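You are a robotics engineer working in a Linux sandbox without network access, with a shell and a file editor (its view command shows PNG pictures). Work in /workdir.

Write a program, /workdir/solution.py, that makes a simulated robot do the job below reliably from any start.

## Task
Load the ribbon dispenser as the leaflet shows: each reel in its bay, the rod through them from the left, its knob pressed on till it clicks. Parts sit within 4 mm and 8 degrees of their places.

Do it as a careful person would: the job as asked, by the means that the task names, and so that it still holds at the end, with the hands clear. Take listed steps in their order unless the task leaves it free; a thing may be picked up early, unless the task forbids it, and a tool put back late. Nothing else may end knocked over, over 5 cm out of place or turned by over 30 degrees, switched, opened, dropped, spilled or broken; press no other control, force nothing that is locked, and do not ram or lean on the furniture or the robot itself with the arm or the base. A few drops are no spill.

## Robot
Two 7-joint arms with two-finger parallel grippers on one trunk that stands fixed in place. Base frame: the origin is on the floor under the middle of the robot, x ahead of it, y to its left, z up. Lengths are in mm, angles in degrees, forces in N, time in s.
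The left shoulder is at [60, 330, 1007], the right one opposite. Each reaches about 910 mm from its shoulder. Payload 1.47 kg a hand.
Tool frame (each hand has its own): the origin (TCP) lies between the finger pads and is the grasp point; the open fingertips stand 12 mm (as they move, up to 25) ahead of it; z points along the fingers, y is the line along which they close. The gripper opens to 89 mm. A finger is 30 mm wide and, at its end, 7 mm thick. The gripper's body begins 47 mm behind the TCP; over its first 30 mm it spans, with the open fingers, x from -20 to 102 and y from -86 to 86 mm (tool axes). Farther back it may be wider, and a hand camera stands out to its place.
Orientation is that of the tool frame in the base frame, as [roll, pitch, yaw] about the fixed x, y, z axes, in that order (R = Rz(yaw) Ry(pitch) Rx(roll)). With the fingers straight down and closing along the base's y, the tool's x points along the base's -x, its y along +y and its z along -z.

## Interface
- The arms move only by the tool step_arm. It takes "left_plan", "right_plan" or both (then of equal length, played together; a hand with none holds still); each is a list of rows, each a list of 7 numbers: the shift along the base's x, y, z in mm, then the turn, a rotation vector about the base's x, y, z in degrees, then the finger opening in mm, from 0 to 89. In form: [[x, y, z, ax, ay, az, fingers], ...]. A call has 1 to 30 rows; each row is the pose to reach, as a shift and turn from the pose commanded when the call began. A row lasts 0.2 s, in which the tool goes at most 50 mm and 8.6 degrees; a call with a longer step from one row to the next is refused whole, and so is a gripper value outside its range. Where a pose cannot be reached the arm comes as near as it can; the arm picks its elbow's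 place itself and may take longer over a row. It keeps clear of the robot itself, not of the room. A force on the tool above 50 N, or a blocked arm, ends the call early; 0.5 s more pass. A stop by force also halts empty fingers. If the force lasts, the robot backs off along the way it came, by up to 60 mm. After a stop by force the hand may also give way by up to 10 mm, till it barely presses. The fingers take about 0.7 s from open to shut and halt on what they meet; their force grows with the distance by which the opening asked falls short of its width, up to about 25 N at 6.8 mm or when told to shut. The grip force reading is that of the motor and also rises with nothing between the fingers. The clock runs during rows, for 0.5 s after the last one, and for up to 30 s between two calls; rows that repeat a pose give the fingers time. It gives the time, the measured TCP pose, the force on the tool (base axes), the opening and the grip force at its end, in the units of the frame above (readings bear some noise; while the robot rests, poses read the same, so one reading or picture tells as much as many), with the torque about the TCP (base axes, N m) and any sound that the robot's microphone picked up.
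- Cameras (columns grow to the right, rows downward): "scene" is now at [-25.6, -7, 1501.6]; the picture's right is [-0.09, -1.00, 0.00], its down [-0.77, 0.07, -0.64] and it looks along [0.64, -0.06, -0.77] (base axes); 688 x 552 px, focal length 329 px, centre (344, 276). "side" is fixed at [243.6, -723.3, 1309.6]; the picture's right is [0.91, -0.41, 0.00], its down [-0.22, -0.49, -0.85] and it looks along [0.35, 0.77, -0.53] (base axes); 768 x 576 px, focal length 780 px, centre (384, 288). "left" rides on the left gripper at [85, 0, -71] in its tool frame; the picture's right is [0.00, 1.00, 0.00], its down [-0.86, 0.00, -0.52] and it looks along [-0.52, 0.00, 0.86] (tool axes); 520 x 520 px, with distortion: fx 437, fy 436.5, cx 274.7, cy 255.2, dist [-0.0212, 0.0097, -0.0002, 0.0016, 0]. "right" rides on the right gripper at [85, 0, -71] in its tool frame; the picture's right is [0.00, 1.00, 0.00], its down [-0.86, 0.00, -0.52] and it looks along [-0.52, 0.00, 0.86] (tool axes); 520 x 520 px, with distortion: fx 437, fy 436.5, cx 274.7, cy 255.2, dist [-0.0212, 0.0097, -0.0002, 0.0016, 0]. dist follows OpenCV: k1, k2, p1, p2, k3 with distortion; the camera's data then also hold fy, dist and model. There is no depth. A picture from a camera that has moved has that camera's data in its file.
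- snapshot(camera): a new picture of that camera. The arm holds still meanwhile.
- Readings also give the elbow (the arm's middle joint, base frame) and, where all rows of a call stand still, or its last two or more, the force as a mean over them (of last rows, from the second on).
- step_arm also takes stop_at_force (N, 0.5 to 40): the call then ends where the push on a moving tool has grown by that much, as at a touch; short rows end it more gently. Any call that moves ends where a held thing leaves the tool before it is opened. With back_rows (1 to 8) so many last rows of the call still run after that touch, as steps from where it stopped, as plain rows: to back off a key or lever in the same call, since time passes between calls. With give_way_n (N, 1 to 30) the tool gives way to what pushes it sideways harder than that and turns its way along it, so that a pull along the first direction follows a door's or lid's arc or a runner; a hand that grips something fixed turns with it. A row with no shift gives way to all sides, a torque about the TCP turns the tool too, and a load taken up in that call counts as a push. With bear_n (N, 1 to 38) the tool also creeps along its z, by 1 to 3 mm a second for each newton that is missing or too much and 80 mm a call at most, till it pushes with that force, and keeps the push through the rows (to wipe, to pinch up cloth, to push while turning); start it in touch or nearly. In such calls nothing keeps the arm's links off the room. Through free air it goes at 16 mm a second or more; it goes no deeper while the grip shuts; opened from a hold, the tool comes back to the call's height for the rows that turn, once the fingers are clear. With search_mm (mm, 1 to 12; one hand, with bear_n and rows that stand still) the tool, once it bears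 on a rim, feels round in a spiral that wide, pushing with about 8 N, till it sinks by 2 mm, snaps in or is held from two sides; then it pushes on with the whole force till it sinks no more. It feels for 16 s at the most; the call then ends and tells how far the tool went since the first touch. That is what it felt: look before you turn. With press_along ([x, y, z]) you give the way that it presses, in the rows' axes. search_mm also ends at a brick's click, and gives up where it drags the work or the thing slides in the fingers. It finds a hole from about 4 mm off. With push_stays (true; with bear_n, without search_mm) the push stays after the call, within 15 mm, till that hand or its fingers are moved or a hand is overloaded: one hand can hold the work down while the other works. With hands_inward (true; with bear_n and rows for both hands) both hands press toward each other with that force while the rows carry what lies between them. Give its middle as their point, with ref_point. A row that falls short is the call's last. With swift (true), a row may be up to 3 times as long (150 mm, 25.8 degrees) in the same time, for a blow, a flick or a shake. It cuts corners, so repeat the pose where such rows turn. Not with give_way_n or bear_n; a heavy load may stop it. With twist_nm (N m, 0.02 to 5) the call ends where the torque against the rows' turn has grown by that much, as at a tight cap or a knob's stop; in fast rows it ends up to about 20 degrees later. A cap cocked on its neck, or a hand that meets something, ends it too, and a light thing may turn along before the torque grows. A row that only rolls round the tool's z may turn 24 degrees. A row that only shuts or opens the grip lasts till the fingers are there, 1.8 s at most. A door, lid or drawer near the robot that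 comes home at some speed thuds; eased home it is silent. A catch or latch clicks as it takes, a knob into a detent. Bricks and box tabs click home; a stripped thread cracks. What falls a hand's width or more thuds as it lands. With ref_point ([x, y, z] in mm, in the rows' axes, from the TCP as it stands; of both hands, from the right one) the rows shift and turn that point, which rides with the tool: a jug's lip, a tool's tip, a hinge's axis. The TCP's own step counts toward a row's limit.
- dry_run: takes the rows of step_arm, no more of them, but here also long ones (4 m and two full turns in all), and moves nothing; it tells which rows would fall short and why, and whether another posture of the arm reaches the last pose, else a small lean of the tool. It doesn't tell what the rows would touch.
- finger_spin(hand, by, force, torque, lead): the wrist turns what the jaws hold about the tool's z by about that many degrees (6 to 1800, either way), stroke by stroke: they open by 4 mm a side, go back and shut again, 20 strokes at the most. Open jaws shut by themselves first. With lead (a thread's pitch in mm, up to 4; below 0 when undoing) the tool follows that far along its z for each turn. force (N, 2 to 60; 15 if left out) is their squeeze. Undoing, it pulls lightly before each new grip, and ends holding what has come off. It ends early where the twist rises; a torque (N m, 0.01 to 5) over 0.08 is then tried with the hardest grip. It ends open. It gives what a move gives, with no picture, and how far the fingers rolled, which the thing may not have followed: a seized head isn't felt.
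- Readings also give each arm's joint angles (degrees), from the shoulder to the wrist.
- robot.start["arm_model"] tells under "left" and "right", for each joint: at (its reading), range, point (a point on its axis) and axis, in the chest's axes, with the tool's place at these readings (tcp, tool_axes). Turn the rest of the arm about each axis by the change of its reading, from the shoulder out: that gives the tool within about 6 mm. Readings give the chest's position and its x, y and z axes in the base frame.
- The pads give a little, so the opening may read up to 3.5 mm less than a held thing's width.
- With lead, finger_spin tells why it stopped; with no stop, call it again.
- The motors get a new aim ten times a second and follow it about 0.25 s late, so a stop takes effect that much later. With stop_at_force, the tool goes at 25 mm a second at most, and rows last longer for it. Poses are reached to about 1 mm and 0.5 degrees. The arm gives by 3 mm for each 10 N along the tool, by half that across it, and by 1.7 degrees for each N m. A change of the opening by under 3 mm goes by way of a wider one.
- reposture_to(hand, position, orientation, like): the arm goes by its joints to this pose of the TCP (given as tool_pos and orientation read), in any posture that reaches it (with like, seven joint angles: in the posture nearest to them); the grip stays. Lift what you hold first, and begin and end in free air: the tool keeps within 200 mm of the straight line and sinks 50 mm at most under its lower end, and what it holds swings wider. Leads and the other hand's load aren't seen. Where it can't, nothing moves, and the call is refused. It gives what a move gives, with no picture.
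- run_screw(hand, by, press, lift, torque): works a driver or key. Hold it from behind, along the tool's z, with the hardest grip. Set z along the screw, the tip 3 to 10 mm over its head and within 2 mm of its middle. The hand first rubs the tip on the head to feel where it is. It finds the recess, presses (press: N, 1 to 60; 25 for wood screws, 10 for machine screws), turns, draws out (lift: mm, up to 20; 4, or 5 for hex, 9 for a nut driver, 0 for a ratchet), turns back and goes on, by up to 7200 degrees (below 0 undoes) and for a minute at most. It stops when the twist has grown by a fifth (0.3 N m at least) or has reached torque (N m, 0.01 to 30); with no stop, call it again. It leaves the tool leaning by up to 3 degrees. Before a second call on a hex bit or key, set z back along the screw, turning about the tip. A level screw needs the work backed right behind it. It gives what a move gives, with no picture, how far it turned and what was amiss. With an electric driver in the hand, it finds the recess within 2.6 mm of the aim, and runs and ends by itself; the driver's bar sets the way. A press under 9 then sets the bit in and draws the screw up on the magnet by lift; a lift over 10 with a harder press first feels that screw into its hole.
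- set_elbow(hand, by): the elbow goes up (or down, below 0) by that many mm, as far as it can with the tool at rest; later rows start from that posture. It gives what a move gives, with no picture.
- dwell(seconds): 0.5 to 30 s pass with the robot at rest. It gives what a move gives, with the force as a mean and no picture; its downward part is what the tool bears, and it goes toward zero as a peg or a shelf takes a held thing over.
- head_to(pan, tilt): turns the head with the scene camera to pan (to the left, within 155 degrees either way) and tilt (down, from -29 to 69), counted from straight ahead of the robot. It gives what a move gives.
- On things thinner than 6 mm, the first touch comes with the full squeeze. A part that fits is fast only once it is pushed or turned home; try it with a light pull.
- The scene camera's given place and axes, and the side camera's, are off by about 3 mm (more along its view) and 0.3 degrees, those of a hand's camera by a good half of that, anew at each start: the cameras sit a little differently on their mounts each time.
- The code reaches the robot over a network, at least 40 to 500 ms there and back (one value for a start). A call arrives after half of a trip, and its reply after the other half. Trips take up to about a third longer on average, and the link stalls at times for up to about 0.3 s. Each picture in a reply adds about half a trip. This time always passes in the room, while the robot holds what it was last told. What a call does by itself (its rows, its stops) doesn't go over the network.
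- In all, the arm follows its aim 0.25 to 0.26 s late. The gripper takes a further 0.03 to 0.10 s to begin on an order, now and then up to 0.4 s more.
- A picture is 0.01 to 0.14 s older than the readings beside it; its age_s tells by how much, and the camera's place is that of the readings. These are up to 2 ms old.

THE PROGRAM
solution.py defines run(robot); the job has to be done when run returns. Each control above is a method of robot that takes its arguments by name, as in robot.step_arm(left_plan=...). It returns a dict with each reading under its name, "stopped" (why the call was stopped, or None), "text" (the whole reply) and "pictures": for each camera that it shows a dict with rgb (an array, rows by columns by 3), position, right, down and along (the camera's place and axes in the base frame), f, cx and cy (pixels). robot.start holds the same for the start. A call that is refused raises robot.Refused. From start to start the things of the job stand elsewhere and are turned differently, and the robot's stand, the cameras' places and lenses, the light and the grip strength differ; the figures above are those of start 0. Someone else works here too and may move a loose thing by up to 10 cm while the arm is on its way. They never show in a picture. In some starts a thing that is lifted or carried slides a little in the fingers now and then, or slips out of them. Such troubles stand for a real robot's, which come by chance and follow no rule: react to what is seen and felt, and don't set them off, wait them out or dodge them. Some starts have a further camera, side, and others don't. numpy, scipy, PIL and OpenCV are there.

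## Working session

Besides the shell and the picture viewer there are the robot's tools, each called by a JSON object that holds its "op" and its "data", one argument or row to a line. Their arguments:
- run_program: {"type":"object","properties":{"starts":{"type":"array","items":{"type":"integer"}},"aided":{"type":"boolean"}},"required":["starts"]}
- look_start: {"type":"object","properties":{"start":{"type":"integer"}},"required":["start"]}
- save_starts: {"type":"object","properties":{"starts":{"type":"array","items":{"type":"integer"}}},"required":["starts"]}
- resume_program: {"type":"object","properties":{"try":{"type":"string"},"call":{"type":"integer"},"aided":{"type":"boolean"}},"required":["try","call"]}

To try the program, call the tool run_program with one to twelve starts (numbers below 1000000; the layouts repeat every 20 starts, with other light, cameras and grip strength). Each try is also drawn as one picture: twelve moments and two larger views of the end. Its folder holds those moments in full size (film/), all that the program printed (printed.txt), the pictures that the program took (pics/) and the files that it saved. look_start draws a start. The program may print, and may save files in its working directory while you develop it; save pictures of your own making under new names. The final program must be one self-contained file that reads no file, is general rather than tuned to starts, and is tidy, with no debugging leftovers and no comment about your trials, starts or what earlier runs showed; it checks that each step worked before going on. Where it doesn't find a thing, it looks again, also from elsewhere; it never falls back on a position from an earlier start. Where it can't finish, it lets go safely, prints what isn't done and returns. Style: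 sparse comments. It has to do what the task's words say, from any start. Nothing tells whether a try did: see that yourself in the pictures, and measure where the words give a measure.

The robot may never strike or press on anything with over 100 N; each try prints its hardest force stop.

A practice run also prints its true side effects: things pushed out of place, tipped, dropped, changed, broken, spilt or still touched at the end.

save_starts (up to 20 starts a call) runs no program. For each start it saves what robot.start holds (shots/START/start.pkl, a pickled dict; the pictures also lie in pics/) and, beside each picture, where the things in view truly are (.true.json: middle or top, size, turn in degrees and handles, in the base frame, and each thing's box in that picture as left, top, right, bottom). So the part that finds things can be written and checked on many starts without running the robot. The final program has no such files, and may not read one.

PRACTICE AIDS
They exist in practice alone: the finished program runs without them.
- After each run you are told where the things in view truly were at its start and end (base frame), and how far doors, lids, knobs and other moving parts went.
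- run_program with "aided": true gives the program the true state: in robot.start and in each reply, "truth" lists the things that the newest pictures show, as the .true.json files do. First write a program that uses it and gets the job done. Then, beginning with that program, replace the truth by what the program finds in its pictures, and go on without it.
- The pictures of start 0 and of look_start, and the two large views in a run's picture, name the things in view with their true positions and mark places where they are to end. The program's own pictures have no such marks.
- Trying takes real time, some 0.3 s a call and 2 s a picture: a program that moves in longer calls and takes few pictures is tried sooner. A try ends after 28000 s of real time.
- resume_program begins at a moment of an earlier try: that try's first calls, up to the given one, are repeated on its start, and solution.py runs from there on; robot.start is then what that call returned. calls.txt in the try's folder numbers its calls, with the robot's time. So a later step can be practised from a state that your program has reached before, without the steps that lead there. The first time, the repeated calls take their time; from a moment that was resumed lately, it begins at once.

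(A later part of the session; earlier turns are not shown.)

```bash
cd /workdir; sed -n 1130,1660p solution.py
```

```text
            self.follow(body, close)
        pose = Pose(body.pose.p, swing(before.axis, body.pose.axis)) @ (pose + -before.p)
        pose = self.plan(arm, body, uses, functools.partial(pose.near, mm=6, degrees=8)) or pose
        if not self.fits(body, pose, 0.3):
            raise Trouble(f'the {body.name} cannot be gripped as planned')
        arm.move(pose @ Pose(-32 * Z))
        if not arm.feel(pose.p - arm.pose.p, 4, 4) and not arm.pose.near(pose, 3, 3):
            arm.move(pose @ Pose(-48 * Z))
            raise Trouble(f'the fingers met something at the {body.name}')
        arm.settle(pose, 1.0)
        if arm.touches:
            arm.move(arm.pose + 2 * Z)
        arm.take(body, body.width)
        body.local.p[1] = 0
        self.withdraw(arm)
        if not arm.load:
            raise Trouble(f'the {body.name} holds fast')
        self.tried.clear()
        return True

    def threaded(self, body):
        """How far the rod is into the stand, or the knob on the rod's end."""
        mouth, front = (-WALL, TIP) if body is self.rod else (HOME - WALL, 12)
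        x, *aside = body.pose.inv() @ self.on_axis(mouth)
        askew = between(body.pose.axis, self.stand.pose.R @ body.place.axis)
        return front - x if size(aside) < 8 and askew < 30 and x > -15 else -np.inf

    def withdraw(self, arm):
        """Raises the hand, having drawn off a threaded rod or knob; a part that holds fast is let go."""
        part = arm.load
        if part in (self.rod, self.knob) and self.threaded(part) > -4:
            if part is self.rod:
                hole = self.on_axis(-WALL)
                arm.move(Pose(hole, swing(part.pose.axis, self.stand.pose.axis)) @ (arm.aim + -hole))
            if not arm.feel(-(self.threaded(part) + 8) * part.pose.axis, 1.6 if part is self.knob else 4, 1.5):
                arm.relax()
                self.leave_fast(arm)
        low = arm.aim
        rise = self.raised(arm, low).p[2] - low.p[2]
        if arm.load and rise > 1:
            arm.move(low + min(rise, 10) * Z)
            self.link('dwell', seconds=1.5)
            if arm.read('mean force')[2] < -1:
                arm.move(low)
                self.leave_fast(arm)
        if rise > 1:
            arm.move(self.raised(arm, low))

    def leave_fast(self, arm):
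        part = arm.load
        arm.release(self.stand if size(self.stand.pose @ part.place.p - part.pose.p) < 12 else None)

    def measure_load(self, arm, view):
        """Finds how the held part sits in the fingers."""
        body = arm.load
        match = view.match(body) if self.track(body, view, 14) else 0
        if match < 0.55:
            pivot = body.pose.R.T @ arm.pose.R[:, 1]
            rotations = [body.pose.R @ turn(pivot * pitch) for pitch in range(-60, 61, 6)]
            if not view.find_near(body, rotations, max(body.sure, match + 0.03)) and not match:
                raise Trouble(f'the {body.name} does not show in the fingers')

    def check_grip(self, arm, pose):
        if not self.fits(arm.load, pose, 0) or not arm.reaches(pose, 0.2):
            raise Trouble(f'the {arm.load.name} sits badly in the fingers')

    def places(self, body, *arms):
        """Free places that these arms reach and where the part has not lain yet, the roomiest first."""
        space, stretch, places = self.space(CELLS), self.stretch(CELLS, arms), []
        worth = (4 * np.minimum(space, 55) - 3 * np.maximum(stretch - 700, 0) - 0.1 * stretch
                 - 0.08 * size(CELLS - body.pose.p) - 1000 * (space < 15))
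        for _ in range(6):
            spot = CELLS[worth.argmax()]
            places += [flat(spot, yaw) for yaw in body.headings]
            worth[size(CELLS - spot) < 30] -= 1000
        return [place for place in places if not any(place.near(old, 25, 15) for old in body.laid)]

    def lays(self, body, places, give, grip):
        """Tool poses that lay a part on its side, or up to give degrees off that for a more upright hand."""
        R = placing(grip, 0 * X, X).R
        R = turn(unit(np.cross(R[:, 2], -Z)) * min(give, between(R[:, 2], -Z))) @ R
        bottom, fingertips = ((points @ R[2]).min() for points in (grip @ body.shape.corners, hand_points(body.width)))
        if bottom > fingertips + 2 + give / 4:
            return []
        low = Pose(R @ grip.p * (-1, -1, 0) + max(0.5 - bottom, 2.5 - fingertips) * Z, R)
        return [place @ low for place in places if self.space(place @ low @ grip @ body.shape.skin).min() > 8]

    def resorts(self, body, arm):
        """Ways for an arm to put a part down, those first that bring it to the hand that will use it."""
        user = {self.rod: self.left, self.knob: self.right}.get(body, arm)
        hand, own = Pose((body.radius + 18) * Z, tool(0)), self.places(body, arm)
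        opened = hand @ hand_points(round(2 * body.radius) + 22)
        handy = [place for place in self.places(body, arm, user)
                 if self.clear(place @ opened, 4, [body]) and user.reaches(place @ hand)]
        return [functools.partial(self.lays, body, places, give)
                for places, give in ((handy, 0), (handy, 22), (own, 0), (own, 22), (own, 90))]

    def let_go(self, arm, depth):
        """Lowers what the hand holds till it touches down, and leaves it there."""
        if arm.feel(-(depth - 4) * Z):
            arm.feel(-9 * Z, 1.8, 0.6)
        arm.relax()
        arm.release()
        self.withdraw(arm)

    def unload(self, arm):
        """Puts what the hand holds back where it lay, or else on the table."""
        body = arm.load
        if not body:
            return
        if body is not self.stand:
            self.track(body, self.snap(arm), 14)
            poses = [placing(body.local, arm.origin.p, arm.origin.axis)] if arm.origin else []
            for pose in poses + [pose for lays in self.resorts(body, arm) for pose in lays(body.local)]:
                above = self.points(arm, pose + 5 * Z)
                if arm.reaches(pose, 0.5) and self.fits(body, pose, 0) and self.clear(above, 1):
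                    self.travel(arm, pose + 15 * Z)
                    body.laid.append(flat((*body.pose.p[:2], TABLE), body.pose.yaw))
                    return self.let_go(arm, 15)
        self.let_go(arm, self.points(arm, arm.aim)[:, 2].min() - TABLE)

    def stand_place(self, gaps=np.inf):
        """A roomy place for the stand within reach; gaps tells for each cell how far off a stray part would be."""
        room = self.room(CELLS[:, None] + flat((0, 0, 0), -90) @ self.stand.foot).min(1)
        spare = np.minimum(room, gaps - 20)
        worth = (3 * np.minimum(spare, 30) + np.minimum(spare, 70) - 0.2 * size(CELLS - self.stand.pose.p)
                 - 2 * np.maximum(self.stretch(CELLS) - 650, 0) - 1000 * (room < 8))
        return flat(CELLS[worth.argmax()], -90)

    def carry_stand(self, place):
        """Brings the stand to a place; tells whether there was a grip for that."""
        stand, family = self.stand, [self.stand, *self.loaded()]
        goals = place, flat(place.p, stand.pose.yaw + wrap(place.yaw - stand.pose.yaw) / 3)
        for goal, tilt, arm, end in itertools.product(goals, (0, 15, -15), self.nearest(stand.pose.p), (180, 0)):
            grip = Pose(43 * Z, tool(end, tilt))
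            if all(arm.reaches(pose @ grip + up * Z, spare) and self.clear(pose @ grip @ hand_points(89), 5, family)
                   for pose in (stand.pose, goal) for up, spare in ((0, 0.8), (75, 0.4))):
                break
        else:
            return False
        self.park(self.other(arm))
        arm.opening, target = 89, goal @ grip
        self.travel(arm, stand.pose @ grip + 75 * Z)
        self.follow(stand, self.snap(arm))
        arm.move(stand.pose @ grip + 35 * Z)
        if not arm.feel(-35 * Z, 5, 4):
            raise Trouble('the fingers met something at the stand')
        arm.settle(stand.pose @ grip, 1.0)
        arm.take(stand, 60)
        way = arm.path(arm.aim, target)
        lift = 8 if min(self.room(pose @ stand.local @ stand.foot).min() for pose in way) > 10 else 75
        if all(self.clear(self.points(arm, pose + lift * Z), 3) for pose in way):
            arm.move(arm.aim + lift * Z, target + lift * Z, target + 8 * Z)
        else:
            self.travel(arm, target + 8 * Z)
        self.let_go(arm, 8)
        stand.drop()
        return True

    def make_room(self, body, needed):
        """Moves the stand away from a part that lies on the table too close beside it."""
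        points = body.pose @ body.shape.skin
        gap = self.off_stand(points).min()
        if gap < needed and body.bottom < TABLE + 7:
            gaps = self.off_stand(points + (self.stand.pose.p - CELLS)[:, None]).min(1)
            place = self.stand_place(gaps)
            if gaps[size(CELLS - place.p).argmin()] > gap + 10 and self.carry_stand(place):
                raise Trouble(f'the {body.name} lay too close to the stand')

    def roll_out(self, body):
        """Rolls a part away from what it lies against, under shut fingertips; tells whether they got at it."""
        if abs(body.pose.axis[2]) > 0.3 or body.bottom > TABLE + (16 if body is self.knob else 7):
            return False
        middle, across = body.pose.p, unit(np.cross(Z, body.pose.axis))
        way = max(across, -across, key=lambda way: self.room(middle + 3 * body.radius * way))
        for tilt, arm, end in itertools.product((20, 30, 10, 0), self.nearest(middle), (0, 180)):
            R = turn(tilt * np.cross(Z, way)) @ tool(heading(way) + end)
            pose = Pose(middle - (body.radius + fingertip(0)) * R[:, 2] - 5 * way, R)
            if all(arm.reaches(there, 0.4) and self.clear(there @ hand_points(0), 1, [body], 0.2)
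                   for there in (pose, pose + 30 * way, self.raised(arm, pose))):
                break
        else:
            return False
        arm.fingers(0)
        self.travel(arm, pose @ Pose(-12 * Z))
        arm.settle(pose @ Pose(-12 * Z), 1.0)
        touched = not arm.feel(15 * R[:, 2], 2.5, 1)
        if touched:
            arm.play([arm.aim + step * way for step in range(1, 31)], bear_n=4)
            arm.aim = arm.pose
        self.withdraw(arm)
        return touched

    def grasp(self, body, arms, uses):
        """Takes a part for one of its uses or, failing that, in a way that lets it be laid down better."""
        view = self.examine(body, arms[0])
        origin, resorts = body.pose, {arm: self.resorts(body, arm) for arm in self.nearest(body.pose.p)}
        direct = [(arm, body.holds[0], uses) for arm in arms]
        good, poor = ([(arm, hold, resorts[arm][n]) for n in kinds for hold in body.holds for arm in resorts]
                      for kinds in ((0, 1), (2, 3, 4)))
        likely = sorted(direct + good, key=lambda way: len(self.tried) > 1 and way[1] == body.holds[0])
        for ways, body.cramped in itertools.product((likely, poor), (False, True)):
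            for arm, body.hold, way in ways:
                if self.pick(arm, body, view, way):
                    arm.origin = origin if way is uses and abs(origin.axis[2]) < 0.12 else None
                    return
        self.tried.clear()
        self.make_room(body, 45)
        if self.roll_out(body):
            raise Trouble(f'the {body.name} had to be rolled clear')
        self.make_room(body, 80)
        body.local = None
        raise Trouble(f'no hand can grip the {body.name}')

    def fetch(self, body, arms, uses):
        """Has one of arms hold a part for one of its uses, if need be by way of the table; gives both."""
        for _ in range(4):
            self.grasp(body, arms, uses)
            arm = body.carrier
            direct = arm in arms and body.hold == body.holds[0]
            for margin, (n, pose) in itertools.product((1.9, 0.3), enumerate(uses(body.local) if direct else [])):
                if arm.reaches(pose, 0.5) and self.fits(body, pose, margin):
                    return arm, n
            self.unload(arm)
        raise Trouble(f'the {body.name} cannot be turned the right way')

    def examine(self, body, hand):
        """Finds a part and those beside it."""
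        self.survey()
        arm, view = self.locate(body, hand)
        for part in (*self.reels, self.knob):
            if part is not body and not part.carrier and not self.search(part, view, body.pose.p):
                if part.local and view.shows(part.pose.p[None], part)[0]:
                    part.local = None
        self.make_room(body, 5)
        if body is self.knob:
            self.sight_knob(arm, view)
        return view

    def sight_knob(self, arm, view):
        """Looks at the knob's ends in turn, till one shows well enough to tell which it is."""
        knob = self.knob
        for flip in (0, 180, 0):
            pose = knob.pose
            close = self.look(arm, pose.p, pose.yaw + flip + 180 * (arm.sense * pose.axis[1] >= 0), 190, 48)
            if self.search(knob, close, pose.p):
                if size(pose.p - knob.pose.p) > 14:
                    raise Trouble('the knob is not where it was')
                fit([knob], [view, close])
                self.face_knob(close)
                if abs(knob.pose.axis @ close.pose.R[:, 2]) > 0.4 and close.shows(close.face(knob, 4), knob).all():
                    return

    def face_knob(self, view):
        """Tells the knob's two ends apart; gives whether they were the other way round."""
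        knob = self.knob
        wrong = (view.hole(knob) > 0) != (knob.pose.axis @ (view.pose.p - knob.pose.p) > 0)
        if wrong:
            knob.pose = knob.pose @ flat((0, 0, 0), 180)
        return wrong


class Job(Workplace):
    def prepare(self):
        for arm in self.arms:
            arm.fingers(89)
            arm.straighten()
        for pan, tilt in ((0, 52), (-12, 46), (12, 58)):
            self.link('head_to', pan=pan, tilt=tilt)
            self.survey()
            spots = self.overview.spots(self.stand, self.middle, 350, 2) + [self.middle]
            if any(self.overview.find_leaflet(self.leaflet, spot + 150 * X) for spot in spots):
                balance(self.leaflet, [self.overview])
                self.survey()
                spots = self.overview.spots(self.stand, self.leaflet.pose.p, 350, 1)
                if spots:
                    self.stand.pose = flat((*spots[0][:2], TABLE), -90)
                    return
        raise Trouble('the stand and its leaflet were not found')

    def handy(self):
        return abs(wrap(self.stand.pose.yaw + 90)) < 20 and self.stretch(self.stand.pose.p) < 715

    def set_stand(self):
        """Brings the stand where both hands reach it, with its left end to the left."""
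        stand = self.stand
        near = self.nearest(stand.pose.p)[0]
        self.calibrate(near)
        self.survey()
        if not self.handy() or self.room(stand.pose @ stand.foot).min() < 15:
            if not self.carry_stand(self.stand_place()):
                raise Trouble('no hand can carry the stand')
            if not self.other(near).camera.rough:
                self.verify()
        self.calibrate(self.other(near))
        if not self.handy():
            raise Trouble('the stand is not in its working place')

    def refit(self, arm):
        """Measures the held part and the stand in one new picture."""
        view = self.snap(arm)
        self.measure_load(arm, view)
        self.follow(self.stand, view)
        return view

    def load_reel(self, reel):
        stand, outward = self.stand, reel.place.p[0] / 33

        def seats(grip):
            return [placing(grip, stand.pose @ reel.place.p + Z, side * np.sign(grip.axis[0]) * stand.pose.axis)
                    for side in (-1, 1)]

        def seat():
            self.refit(arm)
            self.check_grip(arm, seats(reel.local)[side] + 5 * Z)
            return seats(reel.local)[side]

        def enters(aside):
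            pose, along = seat(), stand.pose.axis
            for height, depth in ((21, 3), (18, 3.5)):
                arm.settle(pose + height * Z + (aside + 0.6 * outward) * along, 0.9, along)
                if not arm.feel(-depth * Z, 3, 0.5):
                    arm.move(arm.pose + 4 * Z)
                    return False
            return True

        arm, side = self.fetch(reel, self.arms[::-1], seats)
        self.travel(arm, seats(reel.local)[side] + 62 * Z)
        arm.settle(seat() + 50 * Z + -2.2 * outward * stand.pose.axis, 1.0)
        if not arm.feel(-27 * Z, 3, 3):
            raise Trouble(f'the {reel.name} met something over its bay')
        if not any(map(enters, (0, 0.9, -0.9, 0, 1.8, -1.8))):
            raise Trouble(f'the {reel.name} does not go into its bay')
        if arm.feel(-10 * Z, 4, 1.5):
            arm.feel(-6 * Z, 2.5, 0.6)
        arm.release(stand)
        arm.move(arm.aim + 75 * Z)
        self.verify(arm)

    def seated(self, part, view):
        part.local = part.place
        seen = self.track(part, view)
        askew = between(part.local.axis, part.place.axis)
        home = seen and size(part.local.p - part.place.p) < 3.5 and askew < 6
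        if home:
            # Its seat fixes a part's axis better than one picture does.
            part.local = Pose(part.local.p, part.place.R)
        return home

    def verify(self, hand=None):
        """Finds the stand anew and checks what it holds; a part that is amiss in three views counts as loose."""
        doubtful = self.loaded()[-1:] if self.rod in self.loaded() else self.loaded()
        if self.rod.local and not self.rod.carrier and self.threaded(self.rod) > 0:
            # A rod that hangs halfway in levers the reels up till it is drawn out.
            doubtful = []
        for side in range(3):
            view = self.locate(self.stand, hand, side)[1]
            doubtful = [part for part in doubtful if not self.seated(part, view)]
            if not doubtful:
                return
        for part in doubtful:
            part.ride(None)
        raise Trouble('not in place: ' + ', '.join(part.name for part in doubtful))

    def entered(self, grip, depth, droop=0.0):
        """The tool pose that has the rod so far into the stand, with its head level with the holes."""
        return placing(grip, self.on_axis(depth - WALL - TIP), self.stand.pose.R @ turn(droop * Y) @ X)

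    def sight_rod(self):
        """Brings the rod before the left wall, and measures it there from above and from the side."""
        stand, rod, arm = self.stand, self.rod, self.left
        self.travel(arm, self.entered(rod.local, -18) + 20 * Z, alone=False)
        self.measure_load(arm, self.snap(arm))
        self.check_grip(arm, self.entered(rod.local, HOME - 2))
        sweep = [self.entered(rod.local, depth) + up * Z for depth in (-18, 60, HOME) for up in (0, 25)]
        self.follow(stand, self.look(self.right, self.on_axis(-70, 45), stand.pose.yaw + 145, 310, 38, sweep))
        self.travel(arm, self.entered(rod.local, -18), alone=False)
        own, view = self.snap(arm), self.snap(self.right)
        self.measure_load(arm, own)
        self.follow(stand, view)
        droops = [Pose(rod.pose.p, turn(pitch * arm.pose.R[:, 1]) @ rod.pose.R) for pitch in range(-6, 7, 2)]
        self.likeliest(rod, droops, [own, view])
        if min(own.match(rod), view.match(rod)) < rod.sure:
            raise Trouble('the views of the rod disagree')

    def push_rod(self, droop):
        """Pushes the rod into each wall and reel in turn; tells whether it got home."""
        stand, rod, arm = self.stand, self.rod, self.left
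        arm.settle(self.entered(rod.local, -6, droop), 0.5)
        for depth in (8, 19, 42, 80, 107, HOME):
            arm.feel((depth - self.threaded(rod)) * stand.pose.axis, 9, 2.5)
            view = self.snap(self.right)
            self.likeliest(stand, [stand.pose + pushed * stand.pose.axis for pushed in (0, 5, 10)], [view])
            self.follow(stand, view)
            if self.threaded(rod) < depth - 4:
                return False
            arm.settle(self.entered(rod.local, self.threaded(rod), droop), 0.8)
            if depth == 80:
                # Loose for a moment, the rod lines itself up with the holes.
                arm.fingers(rod.width + 10)
                arm.fingers(0)
        return True

    def thread_rod(self):
        rod, arm = self.rod, self.left
        self.fetch(rod, [arm], lambda grip: [self.entered(grip, HOME + 2)] if grip.axis[0] > 0 else [])
        for droop in (0.5, 1.3, -0.3, 2.0, -1.0):
            self.sight_rod()
            if self.push_rod(droop):
                break
            self.withdraw(arm)
            if not arm.load:
                raise Trouble('the rod is stuck')
        else:
            raise Trouble('the rod does not go through')
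        arm.release(self.stand)
        self.withdraw(arm)
        if not self.seated(rod, self.snap(self.right)):
            self.verify(self.right)

    def back_rod(self):
        """Sets the left hand's shut fingertips against the rod's head."""
        arm, along = self.left, self.stand.pose.axis
        stop = Pose(R=turn(self.stand.pose.R @ (-30 * Y)) @ tool(self.stand.pose.yaw + 90))
        finger = (0, 7 * np.sign(stop.R[:, 1] @ along), fingertip(0))
        stop.p = self.on_axis(-WALL - 2 * SHOULDER - 9) - stop.R @ finger
        arm.fingers(0)
        self.travel(arm, stop, alone=False)
        arm.settle(stop, 1.0)
        arm.feel(9.5 * along, 2.5, 1)

    def press_knob(self):
        stand, knob, arm = self.stand, self.knob, self.right

        def off_wall(grip, gap):
            return placing(grip, self.on_axis(WALL + 12 + gap, knob.place.p[2]), -stand.pose.axis)

        def lookout():
            """The pose before the wall, tipped back as far as the camera needs to see past the reels."""
            pose = off_wall(knob.local, 30)
            centre, low = pose @ knob.local.p, max(0, between(pose.axis, Z) - 90)
            return Pose(centre, turn(low * pose.R[:, 1])) @ (pose + -centre)

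        def slides(aside):
            arm.move(lookout())
            self.refit(arm)
            before = off_wall(knob.local, 21) + stand.pose.R @ aside
            arm.settle(before, 0.5)
            if arm.feel(-11 * stand.pose.axis, 4, 1):
                return True
            arm.move(before)
            return False

        self.fetch(knob, [arm], lambda grip: [off_wall(grip, -2)] if grip.axis[0] > 0 else [])
        self.travel(arm, lookout() + 15 * Z)
        if self.face_knob(self.refit(arm)):
            raise Trouble('the knob is held the wrong way round')
        self.check_grip(arm, off_wall(knob.local, 1))
        self.travel(arm, lookout())
        self.back_rod()
        along, self.link.clicked = stand.pose.axis, False
        if not any(slides(1.6 * aside) for aside in (0 * Z, -Z, Z, -Y, Y)):
            raise Trouble('the knob does not slide onto the rod')
        for _ in range(14):
            if self.link.clicked or size(arm.read('ft_force')) > 22:
                break
            arm.feel(-2 * along, 20, 0.7)
        arm.relax()
        self.left.move(self.left.aim + -12 * along)
        for hand in self.arms:
            self.withdraw(hand)
        if knob.carrier is not stand:
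            raise Trouble('the knob is not fast')
        self.verify(arm)

    def draw_out(self, arm):
        if arm.load is self.stand:
            self.unload(arm)
            self.stand.drop()
        self.withdraw(arm)

    def recover(self):
        """Draws the hands out, empties them and looks at the stand again."""
        for arm in self.arms:
            with contextlib.suppress(Trouble):
                arm.relax()
        for step, arm in itertools.product((self.draw_out, self.untwist, self.unload), self.arms):
            step(arm)
        if self.stand.local:
            self.verify()

    def remaining(self):
        """The steps that are still to do, in their order."""
        steps = [('finding the stand', self.prepare, self.stand.local),
                 ('setting the stand', self.set_stand, not any(arm.camera.rough for arm in self.arms) and self.handy())]
        steps += [(f'loading the {reel.name}', functools.partial(self.load_reel, reel), reel in self.loaded())
                  for reel in self.reels]
        steps += [('threading the rod', self.thread_rod, self.rod in self.loaded()),
                  ('pressing the knob on', self.press_knob, self.knob in self.loaded())]
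        return [(name, step) for name, step, done in steps if not done and not steps[-1][2]]

    def work(self):
        failures, shaken = collections.Counter(), False
        while shaken or self.remaining():
            name, step = (self.remaining() + [('checking', None)])[0]
            try:
                (self.recover if shaken else step)()
                shaken = False
            except FAULTS as trouble:
                print(f'While {name}: {trouble}.')
                failures[name], self.setbacks, shaken = failures[name] + 1, self.setbacks + 1, True
                if failures[name] > 9 or self.misses > 2:
                    raise

    def leave(self):
        """Empties and parks the hands, as far as that can be done."""
        for step, arm in itertools.product((self.draw_out, self.park), self.arms):
            with contextlib.suppress(*FAULTS):
                step(arm)


def run(robot):
    job = Job(robot)
    try:
        job.work()
        print('The dispenser is loaded.')
    except FAULTS as trouble:
        undone = ', '.join(name for name, _ in job.remaining()) or 'the last check'
        print(f'Stopped, since {trouble}. Not done: {undone}.')
    job.leave()
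```

```bash
cd /workdir; cat dev/t38.py; echo ------; cat dev/t44.py; echo -----; cat dev/ed.py; ls runs/045_start7013/pics | grep png | tr '\n' ' '
```

```text
from h import *
def load(f):
    p=json.load(open(f[:-3]+'json')); p['rgb']=cv2.imread(f)[...,::-1].copy(); return p
j=world(14); mount={a.name:a.mount for a in j.arms}
def view(f,bodies,cam=None):
    p=load(f); g=camera_pose(p); h='left' if 'left' in f else 'right'
    return View(p,cam or Camera(True),g,bodies,[(hand_shape(89,6),g@mount[h].inv())])
if __name__=='__main__':
    s=j.stand
    for f in sorted(glob.glob('/workdir/runs/043_start6014/pics/*_right.png'))[2:20]:
        v=view(f,[s]); s.pose=flat((600,-90,TABLE),111); fit([s],[v],(8,5,2))
        c=v.probe(v.chroma,s,s.shape.skin)
        if not len(c): continue
        m=v.match(s); like=v.probe(v.colour(s.tint),s,s.shape.skin).mean(); v.colours[s.tint]=np.ones_like(v.bright)
        print(os.path.basename(f),s.pose.p,f'match {m:.2f} edges only {v.match(s):.2f} like {like:.2f}',np.median(c,0).round(2).tolist())
    f=sorted(glob.glob('/workdir/runs/043_start6011/pics/*_right.png'))[-1]
    s.pose=flat((610,-15,TABLE),-90)
    for b in j.bodies[1:6]: b.carrier=s; b.local=b.place
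    v=view(f,j.bodies[:6]); fit([s],[v],(8,5,2))
    for d in (-8,0,8):
        j.knob.local=j.knob.place@flat((0,0,0),d); fit([j.knob],[v],(5,3,2)); print(d,j.knob.local.p,wrap(j.knob.local.yaw-180),between(j.knob.local.axis,-X),v.match(j.knob))
------
from t38 import *
from tu import truth
from multiprocessing import Pool
def prep(p,n):
    j=Job(Fake(n%20)); hands=[(hand_shape(89,10),a.rest) for a in j.arms]
    j.snap=lambda arm=None:View(p,j.head_camera,camera_pose(p),j.bodies,hands)
    j.park=lambda arm:None; j.link=lambda *a,**k:None
    for a in j.arms: a.fingers=lambda g:None; a.straighten=lambda:None
    j.prepare(); return j
def one(d):
    n=int(d.split('start')[1]); f=sorted(glob.glob(d+'/pics/*scene.png'))[1]; j0=prep(load(f),n); out=[]
    for cast in((0,0),(.12,-.14),(-.12,.14),(.06,.06),(-.06,-.06)):
        p=load(f); c=(np.array(cast)-j0.head_camera.tinge)*1.06; p['rgb']=np.clip(p['rgb']*np.exp([c[0],0,c[1]]),0,255)
        try: k=prep(p,n); out.append(f'{size((k.stand.pose.p-truth(things(n%20),k.stand).p)[:2]):.0f}/{size(k.leaflet.pose.p-j0.leaflet.pose.p):.0f}')
        except Trouble: out.append('FAIL')
    return n,j0.head_camera.tinge.round(2).tolist(),out
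if __name__=='__main__':
    for r in Pool(2).map(one,sorted(glob.glob('/workdir/runs/04[123]_*'))): print(*r)
-----
import re
def sub(f,*pairs):
    s=open(f).read()
    for a,b in pairs:
        assert s.count(a)==1,(f,s.count(a),a[:70])
        s=s.replace(a,b)
    open(f,'w').write(s)
def method(f,name,new):
    s=open(f).read()
    m=list(re.finditer(r'^    def %s\(.*?(?=^    def |^    @|^class |^def |\Z)'%name,s,re.S|re.M))
    assert len(m)==1,(name,len(m))
    tail=m[0][0][len(m[0][0].rstrip('\n')):]
    s=s[:m[0].start()]+(new.strip('\n')+tail if new else '')+s[m[0].end():]
    open(f,'w').write(s)
P1,P2,P3,P4=(f'/workdir/dev/{n}.py' for n in('p1_geom','p2_see','p3_arm','p4_job'))
000_left.png 000_right.png 000_scene.png 000_side.png 001_left.png 002_right.png 008_scene.png 010_scene.png 014_right.png 018_right.png 022_right.png 028_scene.png 032_right.png 038_right.png 044_left.png 047_left.png 051_left.png 055_left.png 061_scene.png 065_left.png 084_right.png 089_scene.png 091_scene.png 094_right.png 098_right.png 108_right.png 113_right.png 124_right.png 131_right.png 146_right.png 149_scene.png 152_right.png 156_right.png 172_right.png 176_scene.png 179_right.png 182_right.png 185_right.png 202_left.png 206_left.png 210_left.png 217_left.png 220_scene.png 223_right.png 226_right.png 236_right.png 240_right.png 257_left.png 260_scene.png 263_right.png 267_right.png 277_right.png 281_right.png 294_left.png 297_scene.png 300_right.png 304_right.png 314_right.png 318_right.png 331_left.png 334_scene.png 337_right.png 341_right.png 351_right.png 355_right.png 369_left.png 372_scene.png 375_right.png 379_right.png 388_right.png 393_right.png 405_left.png 409_scene.png 412_right.png 416_right.png 425_right.png 429_right.png 442_left.png 445_scene.png 448_right.png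 452_right.png 462_right.png 466_right.png 480_left.png 483_scene.png 486_right.png 490_right.png 509_left.png 512_scene.png 515_right.png 519_right.png 527_left.png 530_scene.png 533_right.png 536_right.png 547_right.png 549_right.png 
```

```bash
cd /workdir; cat dev/m.py; cat dev/h.py; cat dev/build.py; cat dev/p0_dev.py; python - <<'E'
import cv2,glob,numpy as np,os
d='runs/045_start7013/pics/'
names='146_right 149_scene 172_right 176_scene 179_right 182_right 185_right 202_left 206_left 210_left 217_left 220_scene 223_right 226_right 236_right 240_right'.split()
ims=[]
for n in names:
    im=cv2.resize(cv2.imread(d+n+'.png'),(480,480)); cv2.putText(im,n,(5,20),0,0.7,(0,255,255),2); ims.append(im)
cv2.imwrite('v/a.png',np.vstack([np.hstack(ims[i:i+4]) for i in range(0,16,4)]))
E
```

```text
import sys,glob,cv2,numpy as np
d=glob.glob(f'/workdir/runs/{sys.argv[1]}')[0]
ims=[]
for p in sys.argv[2:]:
    f=sorted(glob.glob(d+'/'+p+'*'))
    f=[x for x in f if x.endswith(('png','jpg'))]
    if not f: print('no',p); continue
    im=cv2.imread(f[0]); s=520/im.shape[0]; im=cv2.resize(im,None,fx=s,fy=s,interpolation=cv2.INTER_AREA)[:520,:690]
    cv2.putText(im,f[0].split('/')[-1],(5,15),0,.5,(255,255,255),1); ims.append(im)
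w=max(i.shape[1] for i in ims); c=3 if w<=520 and len(ims)!=4 else 2; c=min(c,len(ims)); r=(len(ims)+c-1)//c
S=np.zeros((520*r,w*c,3),np.uint8)
for k,i in enumerate(ims): S[520*(k//c):520*(k//c)+i.shape[0],w*(k%c):w*(k%c)+i.shape[1]]=i
cv2.imwrite('/workdir/v/a.png',S)
import sys; sys.path.insert(0,'/workdir/dev')
import os; os.chdir('/workdir/v')
import builtins, pickle, json, time
import numpy as np
for n in ('dev_call','dev_note','dev_print','dev_image','dev_trouble'): setattr(builtins,n,lambda *a,**k:None)
from p4_job import *
np.set_printoptions(suppress=True,linewidth=200,precision=1)
class Fake:
    class Refused(Exception): pass
    def __init__(s,n): s.start=pickle.load(open(f'/workdir/shots/{n}/start.pkl','rb'))
    def snapshot(s,camera): return s.start
def things(n):
    T={}
    for cam in('scene','left','right','side'):
        try:
            for t in json.load(open(f'/workdir/shots/{n}/pics/000_{cam}.true.json'))['things']: T[t['name']+(str(t['size'][2]) if 'reel' in t['name'] else '')]=t
        except FileNotFoundError: pass
    return list(T.values())
def world(n):
    from tu import truth
    j=Job(Fake(n)); T=things(n)
    for b in j.bodies: b.local=truth(T,b)
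    v=j.snap.__func__
    hands=[(hand_shape(a.gap,10),a.pose) for a in j.arms]
    p=j.link.readings['pictures']['scene']; j.overview=View(p,Camera(),camera_pose(p),j.bodies,hands)
    if not j.leaflet.local: j.overview.find_leaflet(j.leaflet,j.stand.pose.p+150*X)
    return j

import glob,re
def shot(run,call):
    d=glob.glob(f'/workdir/runs/{run}')[0]
    snaps=[int(l.split()[0]) for l in open(d+'/calls.txt') if 'snapshot' in l]
    f=[x for x in sorted(glob.glob(d+'/pics/*.png')) if not os.path.basename(x).startswith('000')][snaps.index(call)]
    p=json.load(open(f[:-3]+'json')); p['rgb']=cv2.imread(f)[...,::-1].copy()
    return p,json.load(open(f'{d}/read{call:03d}.json'))
def logged(run,call):
    """job with the state that the log shows at that call"""
    d=glob.glob(f'/workdir/runs/{run}')[0]
    j=Job(Fake(int(d.split('start')[1])%20)); num=lambda s:np.array(s.split(),float)
    order=[]
    for l in open(d+'/log.txt'):
        if l.startswith('  '):
            if int(l.split()[0])>call: break
            if 'snapshot' in l: cam=l.split()[3]
            continue
        m=re.search(r'(stand|red reel|pink reel|purple reel|rod|knob|leaflet) \[([^\]]*)\] yaw (\S+) pitch (\S+) match \[([^\]]*)\](.*)',l)
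        if not m: continue
        if l.startswith('calibrate'):
            a=getattr(j,cam); a.camera=Camera(); a.camera.error=Pose().nudged(num(l[l.index('[')+1:l.index(']')]))
        b=[b for b in j.bodies if b.name==m[1]][0]
        if num(m[5]).min()<0.33: continue
        b.carrier=None; b.local=Pose(num(m[2]),turn(float(m[3])*Z)@turn(-float(m[4])*Y))
        if l.startswith('verify'): b.ride(j.stand)
    return j
def replay(j,run,call,arm=None):
    p,r=shot(run,call); rd=dict(r['read']); rd['pictures']={arm.name if arm else 'scene':p}
    j.link.robot.dwell=lambda seconds:rd; j.link.robot.snapshot=lambda camera:rd
    j.link.readings=rd
    for a in j.arms: a.aim=a.pose
    return j.snap(arm)
def show(v,*bodies,name='a'):
    im=cv2.resize(v.rgb.astype(np.uint8),None,fx=2,fy=2,interpolation=cv2.INTER_CUBIC)
    for b in bodies:
        for q in v.outline(b,b.pose)[1]: cv2.circle(im,tuple(np.round(q*2+.5).astype(int).tolist()),1,(255,255,0),-1)
    cv2.imwrite(f'/workdir/v/{name}.png',im[...,::-1])
import sys,re
final='final' in sys.argv
out=''
for f in('p1_geom','p2_see','p3_arm','p4_job'):
    s=open(f'/workdir/dev/{f}.py').read()
    s=''.join(l for l in s.splitlines(True) if '#IMPORT' not in l and not(final and '#DEV' in l))
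    out+=s.strip('\n')+'\n\n\n'
out=out.rstrip('\n')+'\n'
if not final: out+=f"\nSTOP_AT_TROUBLE={'stop' in sys.argv}\nCHECKS={'checks' in sys.argv}\n"+open('/workdir/dev/p0_dev.py').read()
out=re.sub(r'\n{4,}','\n\n\n',out)
open('/workdir/solution.py','w').write(out); compile(out,'solution.py','exec'); print(len(out.splitlines()),'lines')


import pickle, time, json
np.set_printoptions(suppress=True, linewidth=250, precision=2)
class DEV: log = open('log.txt', 'w'); n = 0; k = 0; truth = None; click = False; job = None; t0 = time.process_time(); stop = STOP_AT_TROUBLE
def dev_print(*a): print(*a, file=DEV.log, flush=True)
def dev_start(job): DEV.job = job
def dev_clicked(): return DEV.click
def dev_call(control, args, r):
    DEV.n += 1
    if r.get('truth'): DEV.truth = r['truth']
    extra = {k: v for k, v in r.items() if k in ('sound', 'sounds') or not (k.startswith(('left', 'right', 'chest', 'head')) or k in ('stopped', 'text', 'time_s', 'pictures', 'truth'))}
    if 'click' in r['text']: DEV.click = True
    if control == 'step_arm':
        for h in ('left', 'right'):
            if h + '_plan' in args:
                p = args[h + '_plan']
                dev_print(f"  {DEV.n} {r['time_s']} {h} n{len(p)}", np.array(p[-1]).round(1), args.get('stop_at_force', ''), '->', r[h + '_tool_pos'], 'F', r.get(h + '_mean force', r[h + '_ft_force']), 'gap', r[h + '_finger_gap'], 'J', np.round(r[h + '_joint angles']).astype(int)[[2, 3, 6]], r['stopped'] or '', extra or '')
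    elif control != 'dwell' or extra: dev_print(f"  {DEV.n} {r.get('time_s')} {control}", args.get('camera', ''), extra or '', f'cpu {time.process_time() - DEV.t0:.0f}')
    if control == 'dwell': DEV.read = {k: v for k, v in r.items() if k not in ('pictures', 'truth')}
    if control == 'snapshot' and hasattr(DEV, 'read'):
        DEV.read['F'] = 0
        json.dump({'read': DEV.read, 'truth': r.get('truth')}, open(f'read{DEV.n:03d}.json', 'w'), default=lambda a: np.asarray(a).tolist())
def dev_truth(b):
    for t in DEV.truth or []:
        n = t['name']
        if 'reel' in n: n = {18: 'red', 34: 'pink', 26: 'purple'}[t['size'][2]] + ' reel'
        if {'ribbon dispenser stand': 'stand', 'dispenser rod': 'rod', 'rod knob': 'knob'}.get(n, n) == b.name: return t['centre'], t['yaw'], t['tilt']
def dev_note(what, body, *views):
    P = body.pose
    dev_print(what, body.name, P.p, f'yaw {P.yaw:.2f} pitch {np.degrees(np.arcsin(P.axis[2])):.2f}', 'match', np.array([v.match(body) for v in views]), ('local', body.local.p, np.degrees(body.local.axis)) if body.carrier else '', dev_truth(body) or '')
    for v in views[:2]:
        im = cv2.resize(v.rgb.astype(np.uint8), None, fx=2, fy=2, interpolation=cv2.INTER_CUBIC)
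        for q in v.outline(body, P)[1]: cv2.circle(im, tuple(np.round(q * 2 + .5).astype(int).tolist()), 1, (0, 0, 255) if body.name in ('stand', 'leaflet', 'rod') else (255, 255, 0), -1)
        DEV.k += 1
        cv2.imwrite(f'o{DEV.n:03d}_{DEV.k:03d}_{what.split()[0]}_{body.name.split()[0]}.jpg', im[..., ::-1])
def dev_image(name, a): cv2.imwrite(f'o{DEV.n:03d}_{name}.png', cv2.resize(np.clip(a[::-1, ::-1] * 2 + 60 * (a[::-1, ::-1] > 0), 0, 255).astype(np.uint8), None, fx=3, fy=3, interpolation=cv2.INTER_NEAREST))
def dev_check(job, arm, *bodies):
    if not CHECKS: return
    v = job.snap(arm); old = [b.local for b in bodies]
    for b in bodies: fit([b], [v], (4, 3, 2)); dev_note('check', b, v)
    dev_print('rel', bodies[1].pose.inv() @ bodies[0].pose.p)
    for b, o in zip(bodies, old): b.local = o
def dev_trouble(t):
    dev_print('TROUBLE', t)
    if DEV.stop: raise SystemError(str(t))
def dev_end(job):
    for b in job.loaded(): dev_print('END', b.name, b.local.p)
```

View /workdir/v/a.png

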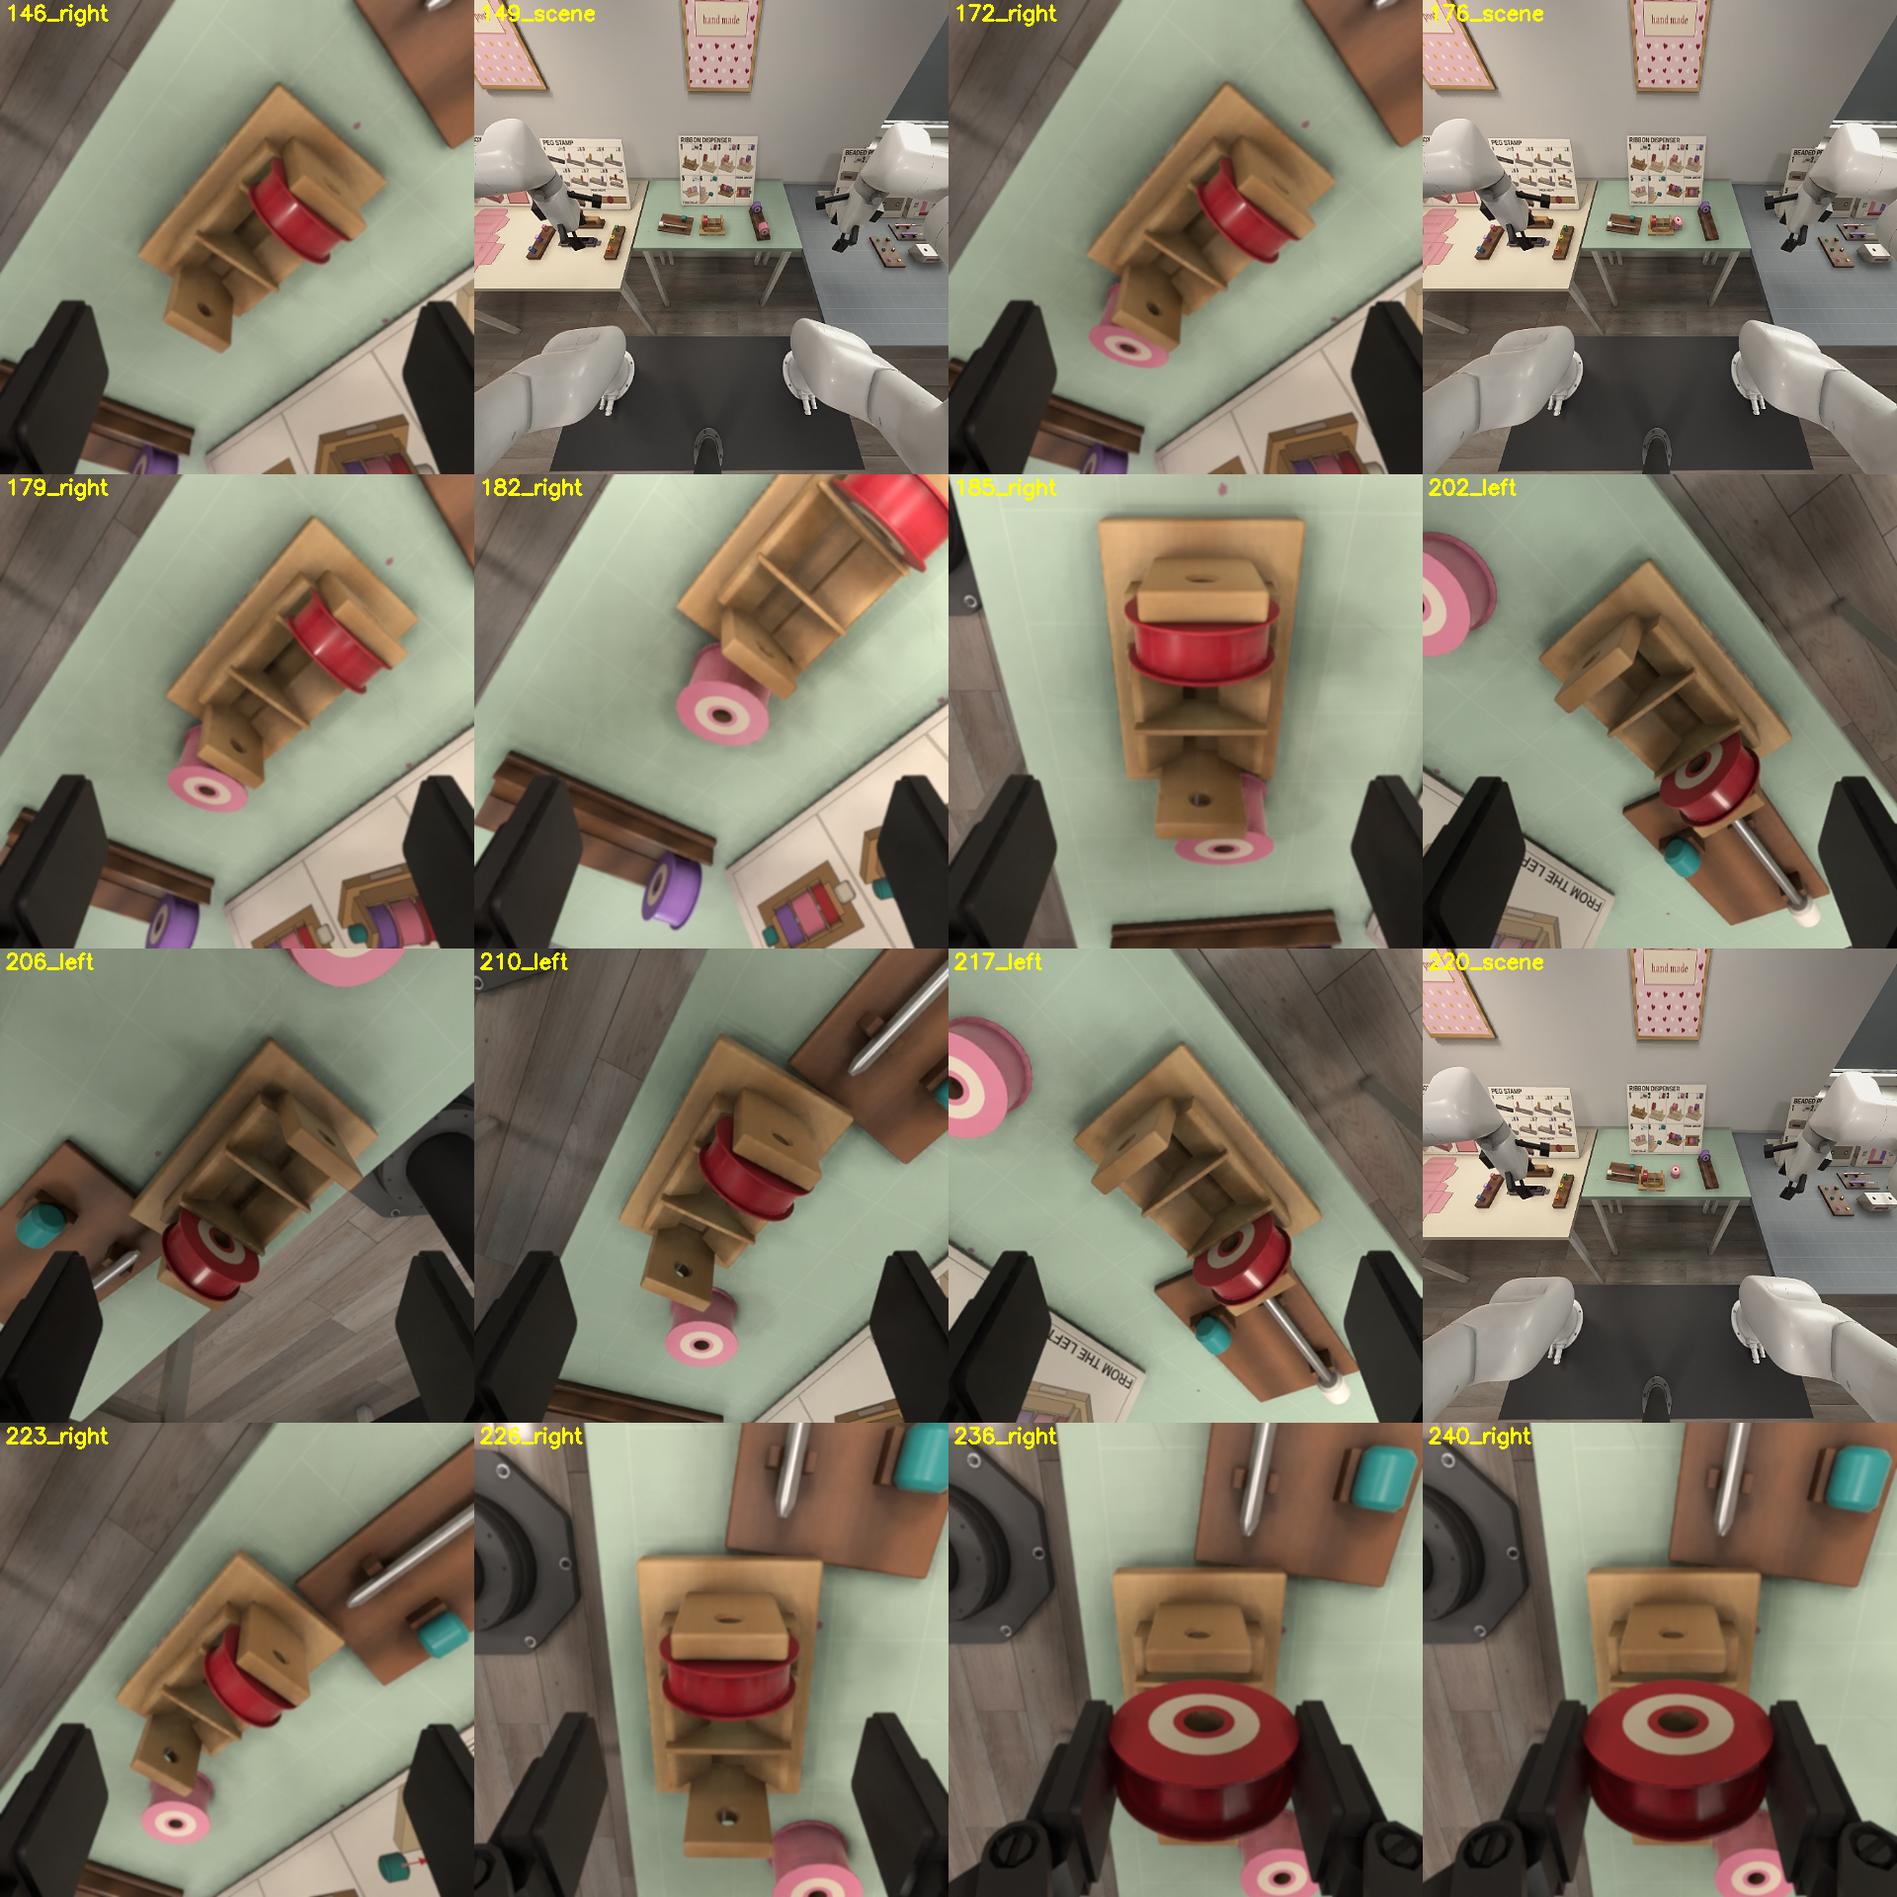

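```bash
cd /workdir; sed -n 1,100p runs/045_start7013/calls.txt | cut -c1-150 | grep -v dwell | head -70; python - <<'E'
import cv2,glob,numpy as np,os
d='runs/045_start7013/pics/'
names='010_scene 014_right 018_right 022_right 032_right 038_right 044_left 047_left 051_left 055_left 065_left 084_right'.split()
ims=[]
for n in names:
    im=cv2.resize(cv2.imread(d+n+'.png'),(400,400)); cv2.putText(im,n,(5,20),0,0.7,(0,255,255),2); ims.append(im)
cv2.imwrite('v/a.png',np.vstack([np.hstack(ims[i:i+4]) for i in range(0,12,4)]))
E
```

```text
1 0.1 s snapshot
2 0.2 s snapshot
3 2.4 s reposture_to
4 5.4 s reposture_to
5 6.6 s head_to
7 7.8 s snapshot
9 9.4 s snapshot
10 13.9 s step_arm
12 15.1 s snapshot
13 20.7 s step_arm
15 21.9 s snapshot
16 28.7 s step_arm
18 29.9 s snapshot
19 37.8 s step_arm
20 39.4 s step_arm
21 41.1 s reposture_to
23 42.3 s snapshot
24 47.0 s step_arm
26 48.2 s snapshot
27 49.5 s step_arm
28 50.7 s step_arm
29 55.7 s step_arm
31 56.9 s snapshot
32 62.3 s step_arm
33 67.2 s step_arm
35 68.4 s snapshot
36 70.4 s step_arm
38 71.6 s snapshot
39 76.9 s step_arm
41 78.1 s snapshot
42 84.9 s step_arm
44 86.1 s snapshot
45 94.1 s step_arm
46 95.1 s step_arm
47 96.7 s reposture_to
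49 97.9 s snapshot
50 103.0 s step_arm
52 104.2 s snapshot
53 105.7 s step_arm
54 108.1 s step_arm
55 109.7 s step_arm
56 113.5 s step_arm
57 114.7 s step_arm
58 117.3 s step_arm
60 119.6 s step_arm
61 121.2 s step_arm
62 122.8 s step_arm
63 129.5 s step_arm
64 130.7 s step_arm
65 135.5 s step_arm
67 136.7 s snapshot
68 142.3 s step_arm
69 143.7 s reposture_to
71 144.8 s snapshot
73 146.1 s snapshot
74 150.2 s step_arm
76 151.4 s snapshot
77 159.5 s step_arm
79 160.8 s snapshot
80 162.1 s step_arm
81 164.3 s step_arm
82 165.7 s step_arm
83 166.9 s step_arm
85 170.6 s step_arm
86 175.6 s step_arm
88 176.8 s snapshot
89 178.2 s step_arm
90 180.8 s step_arm
92 181.9 s snapshot
93 183.1 s step_arm
```

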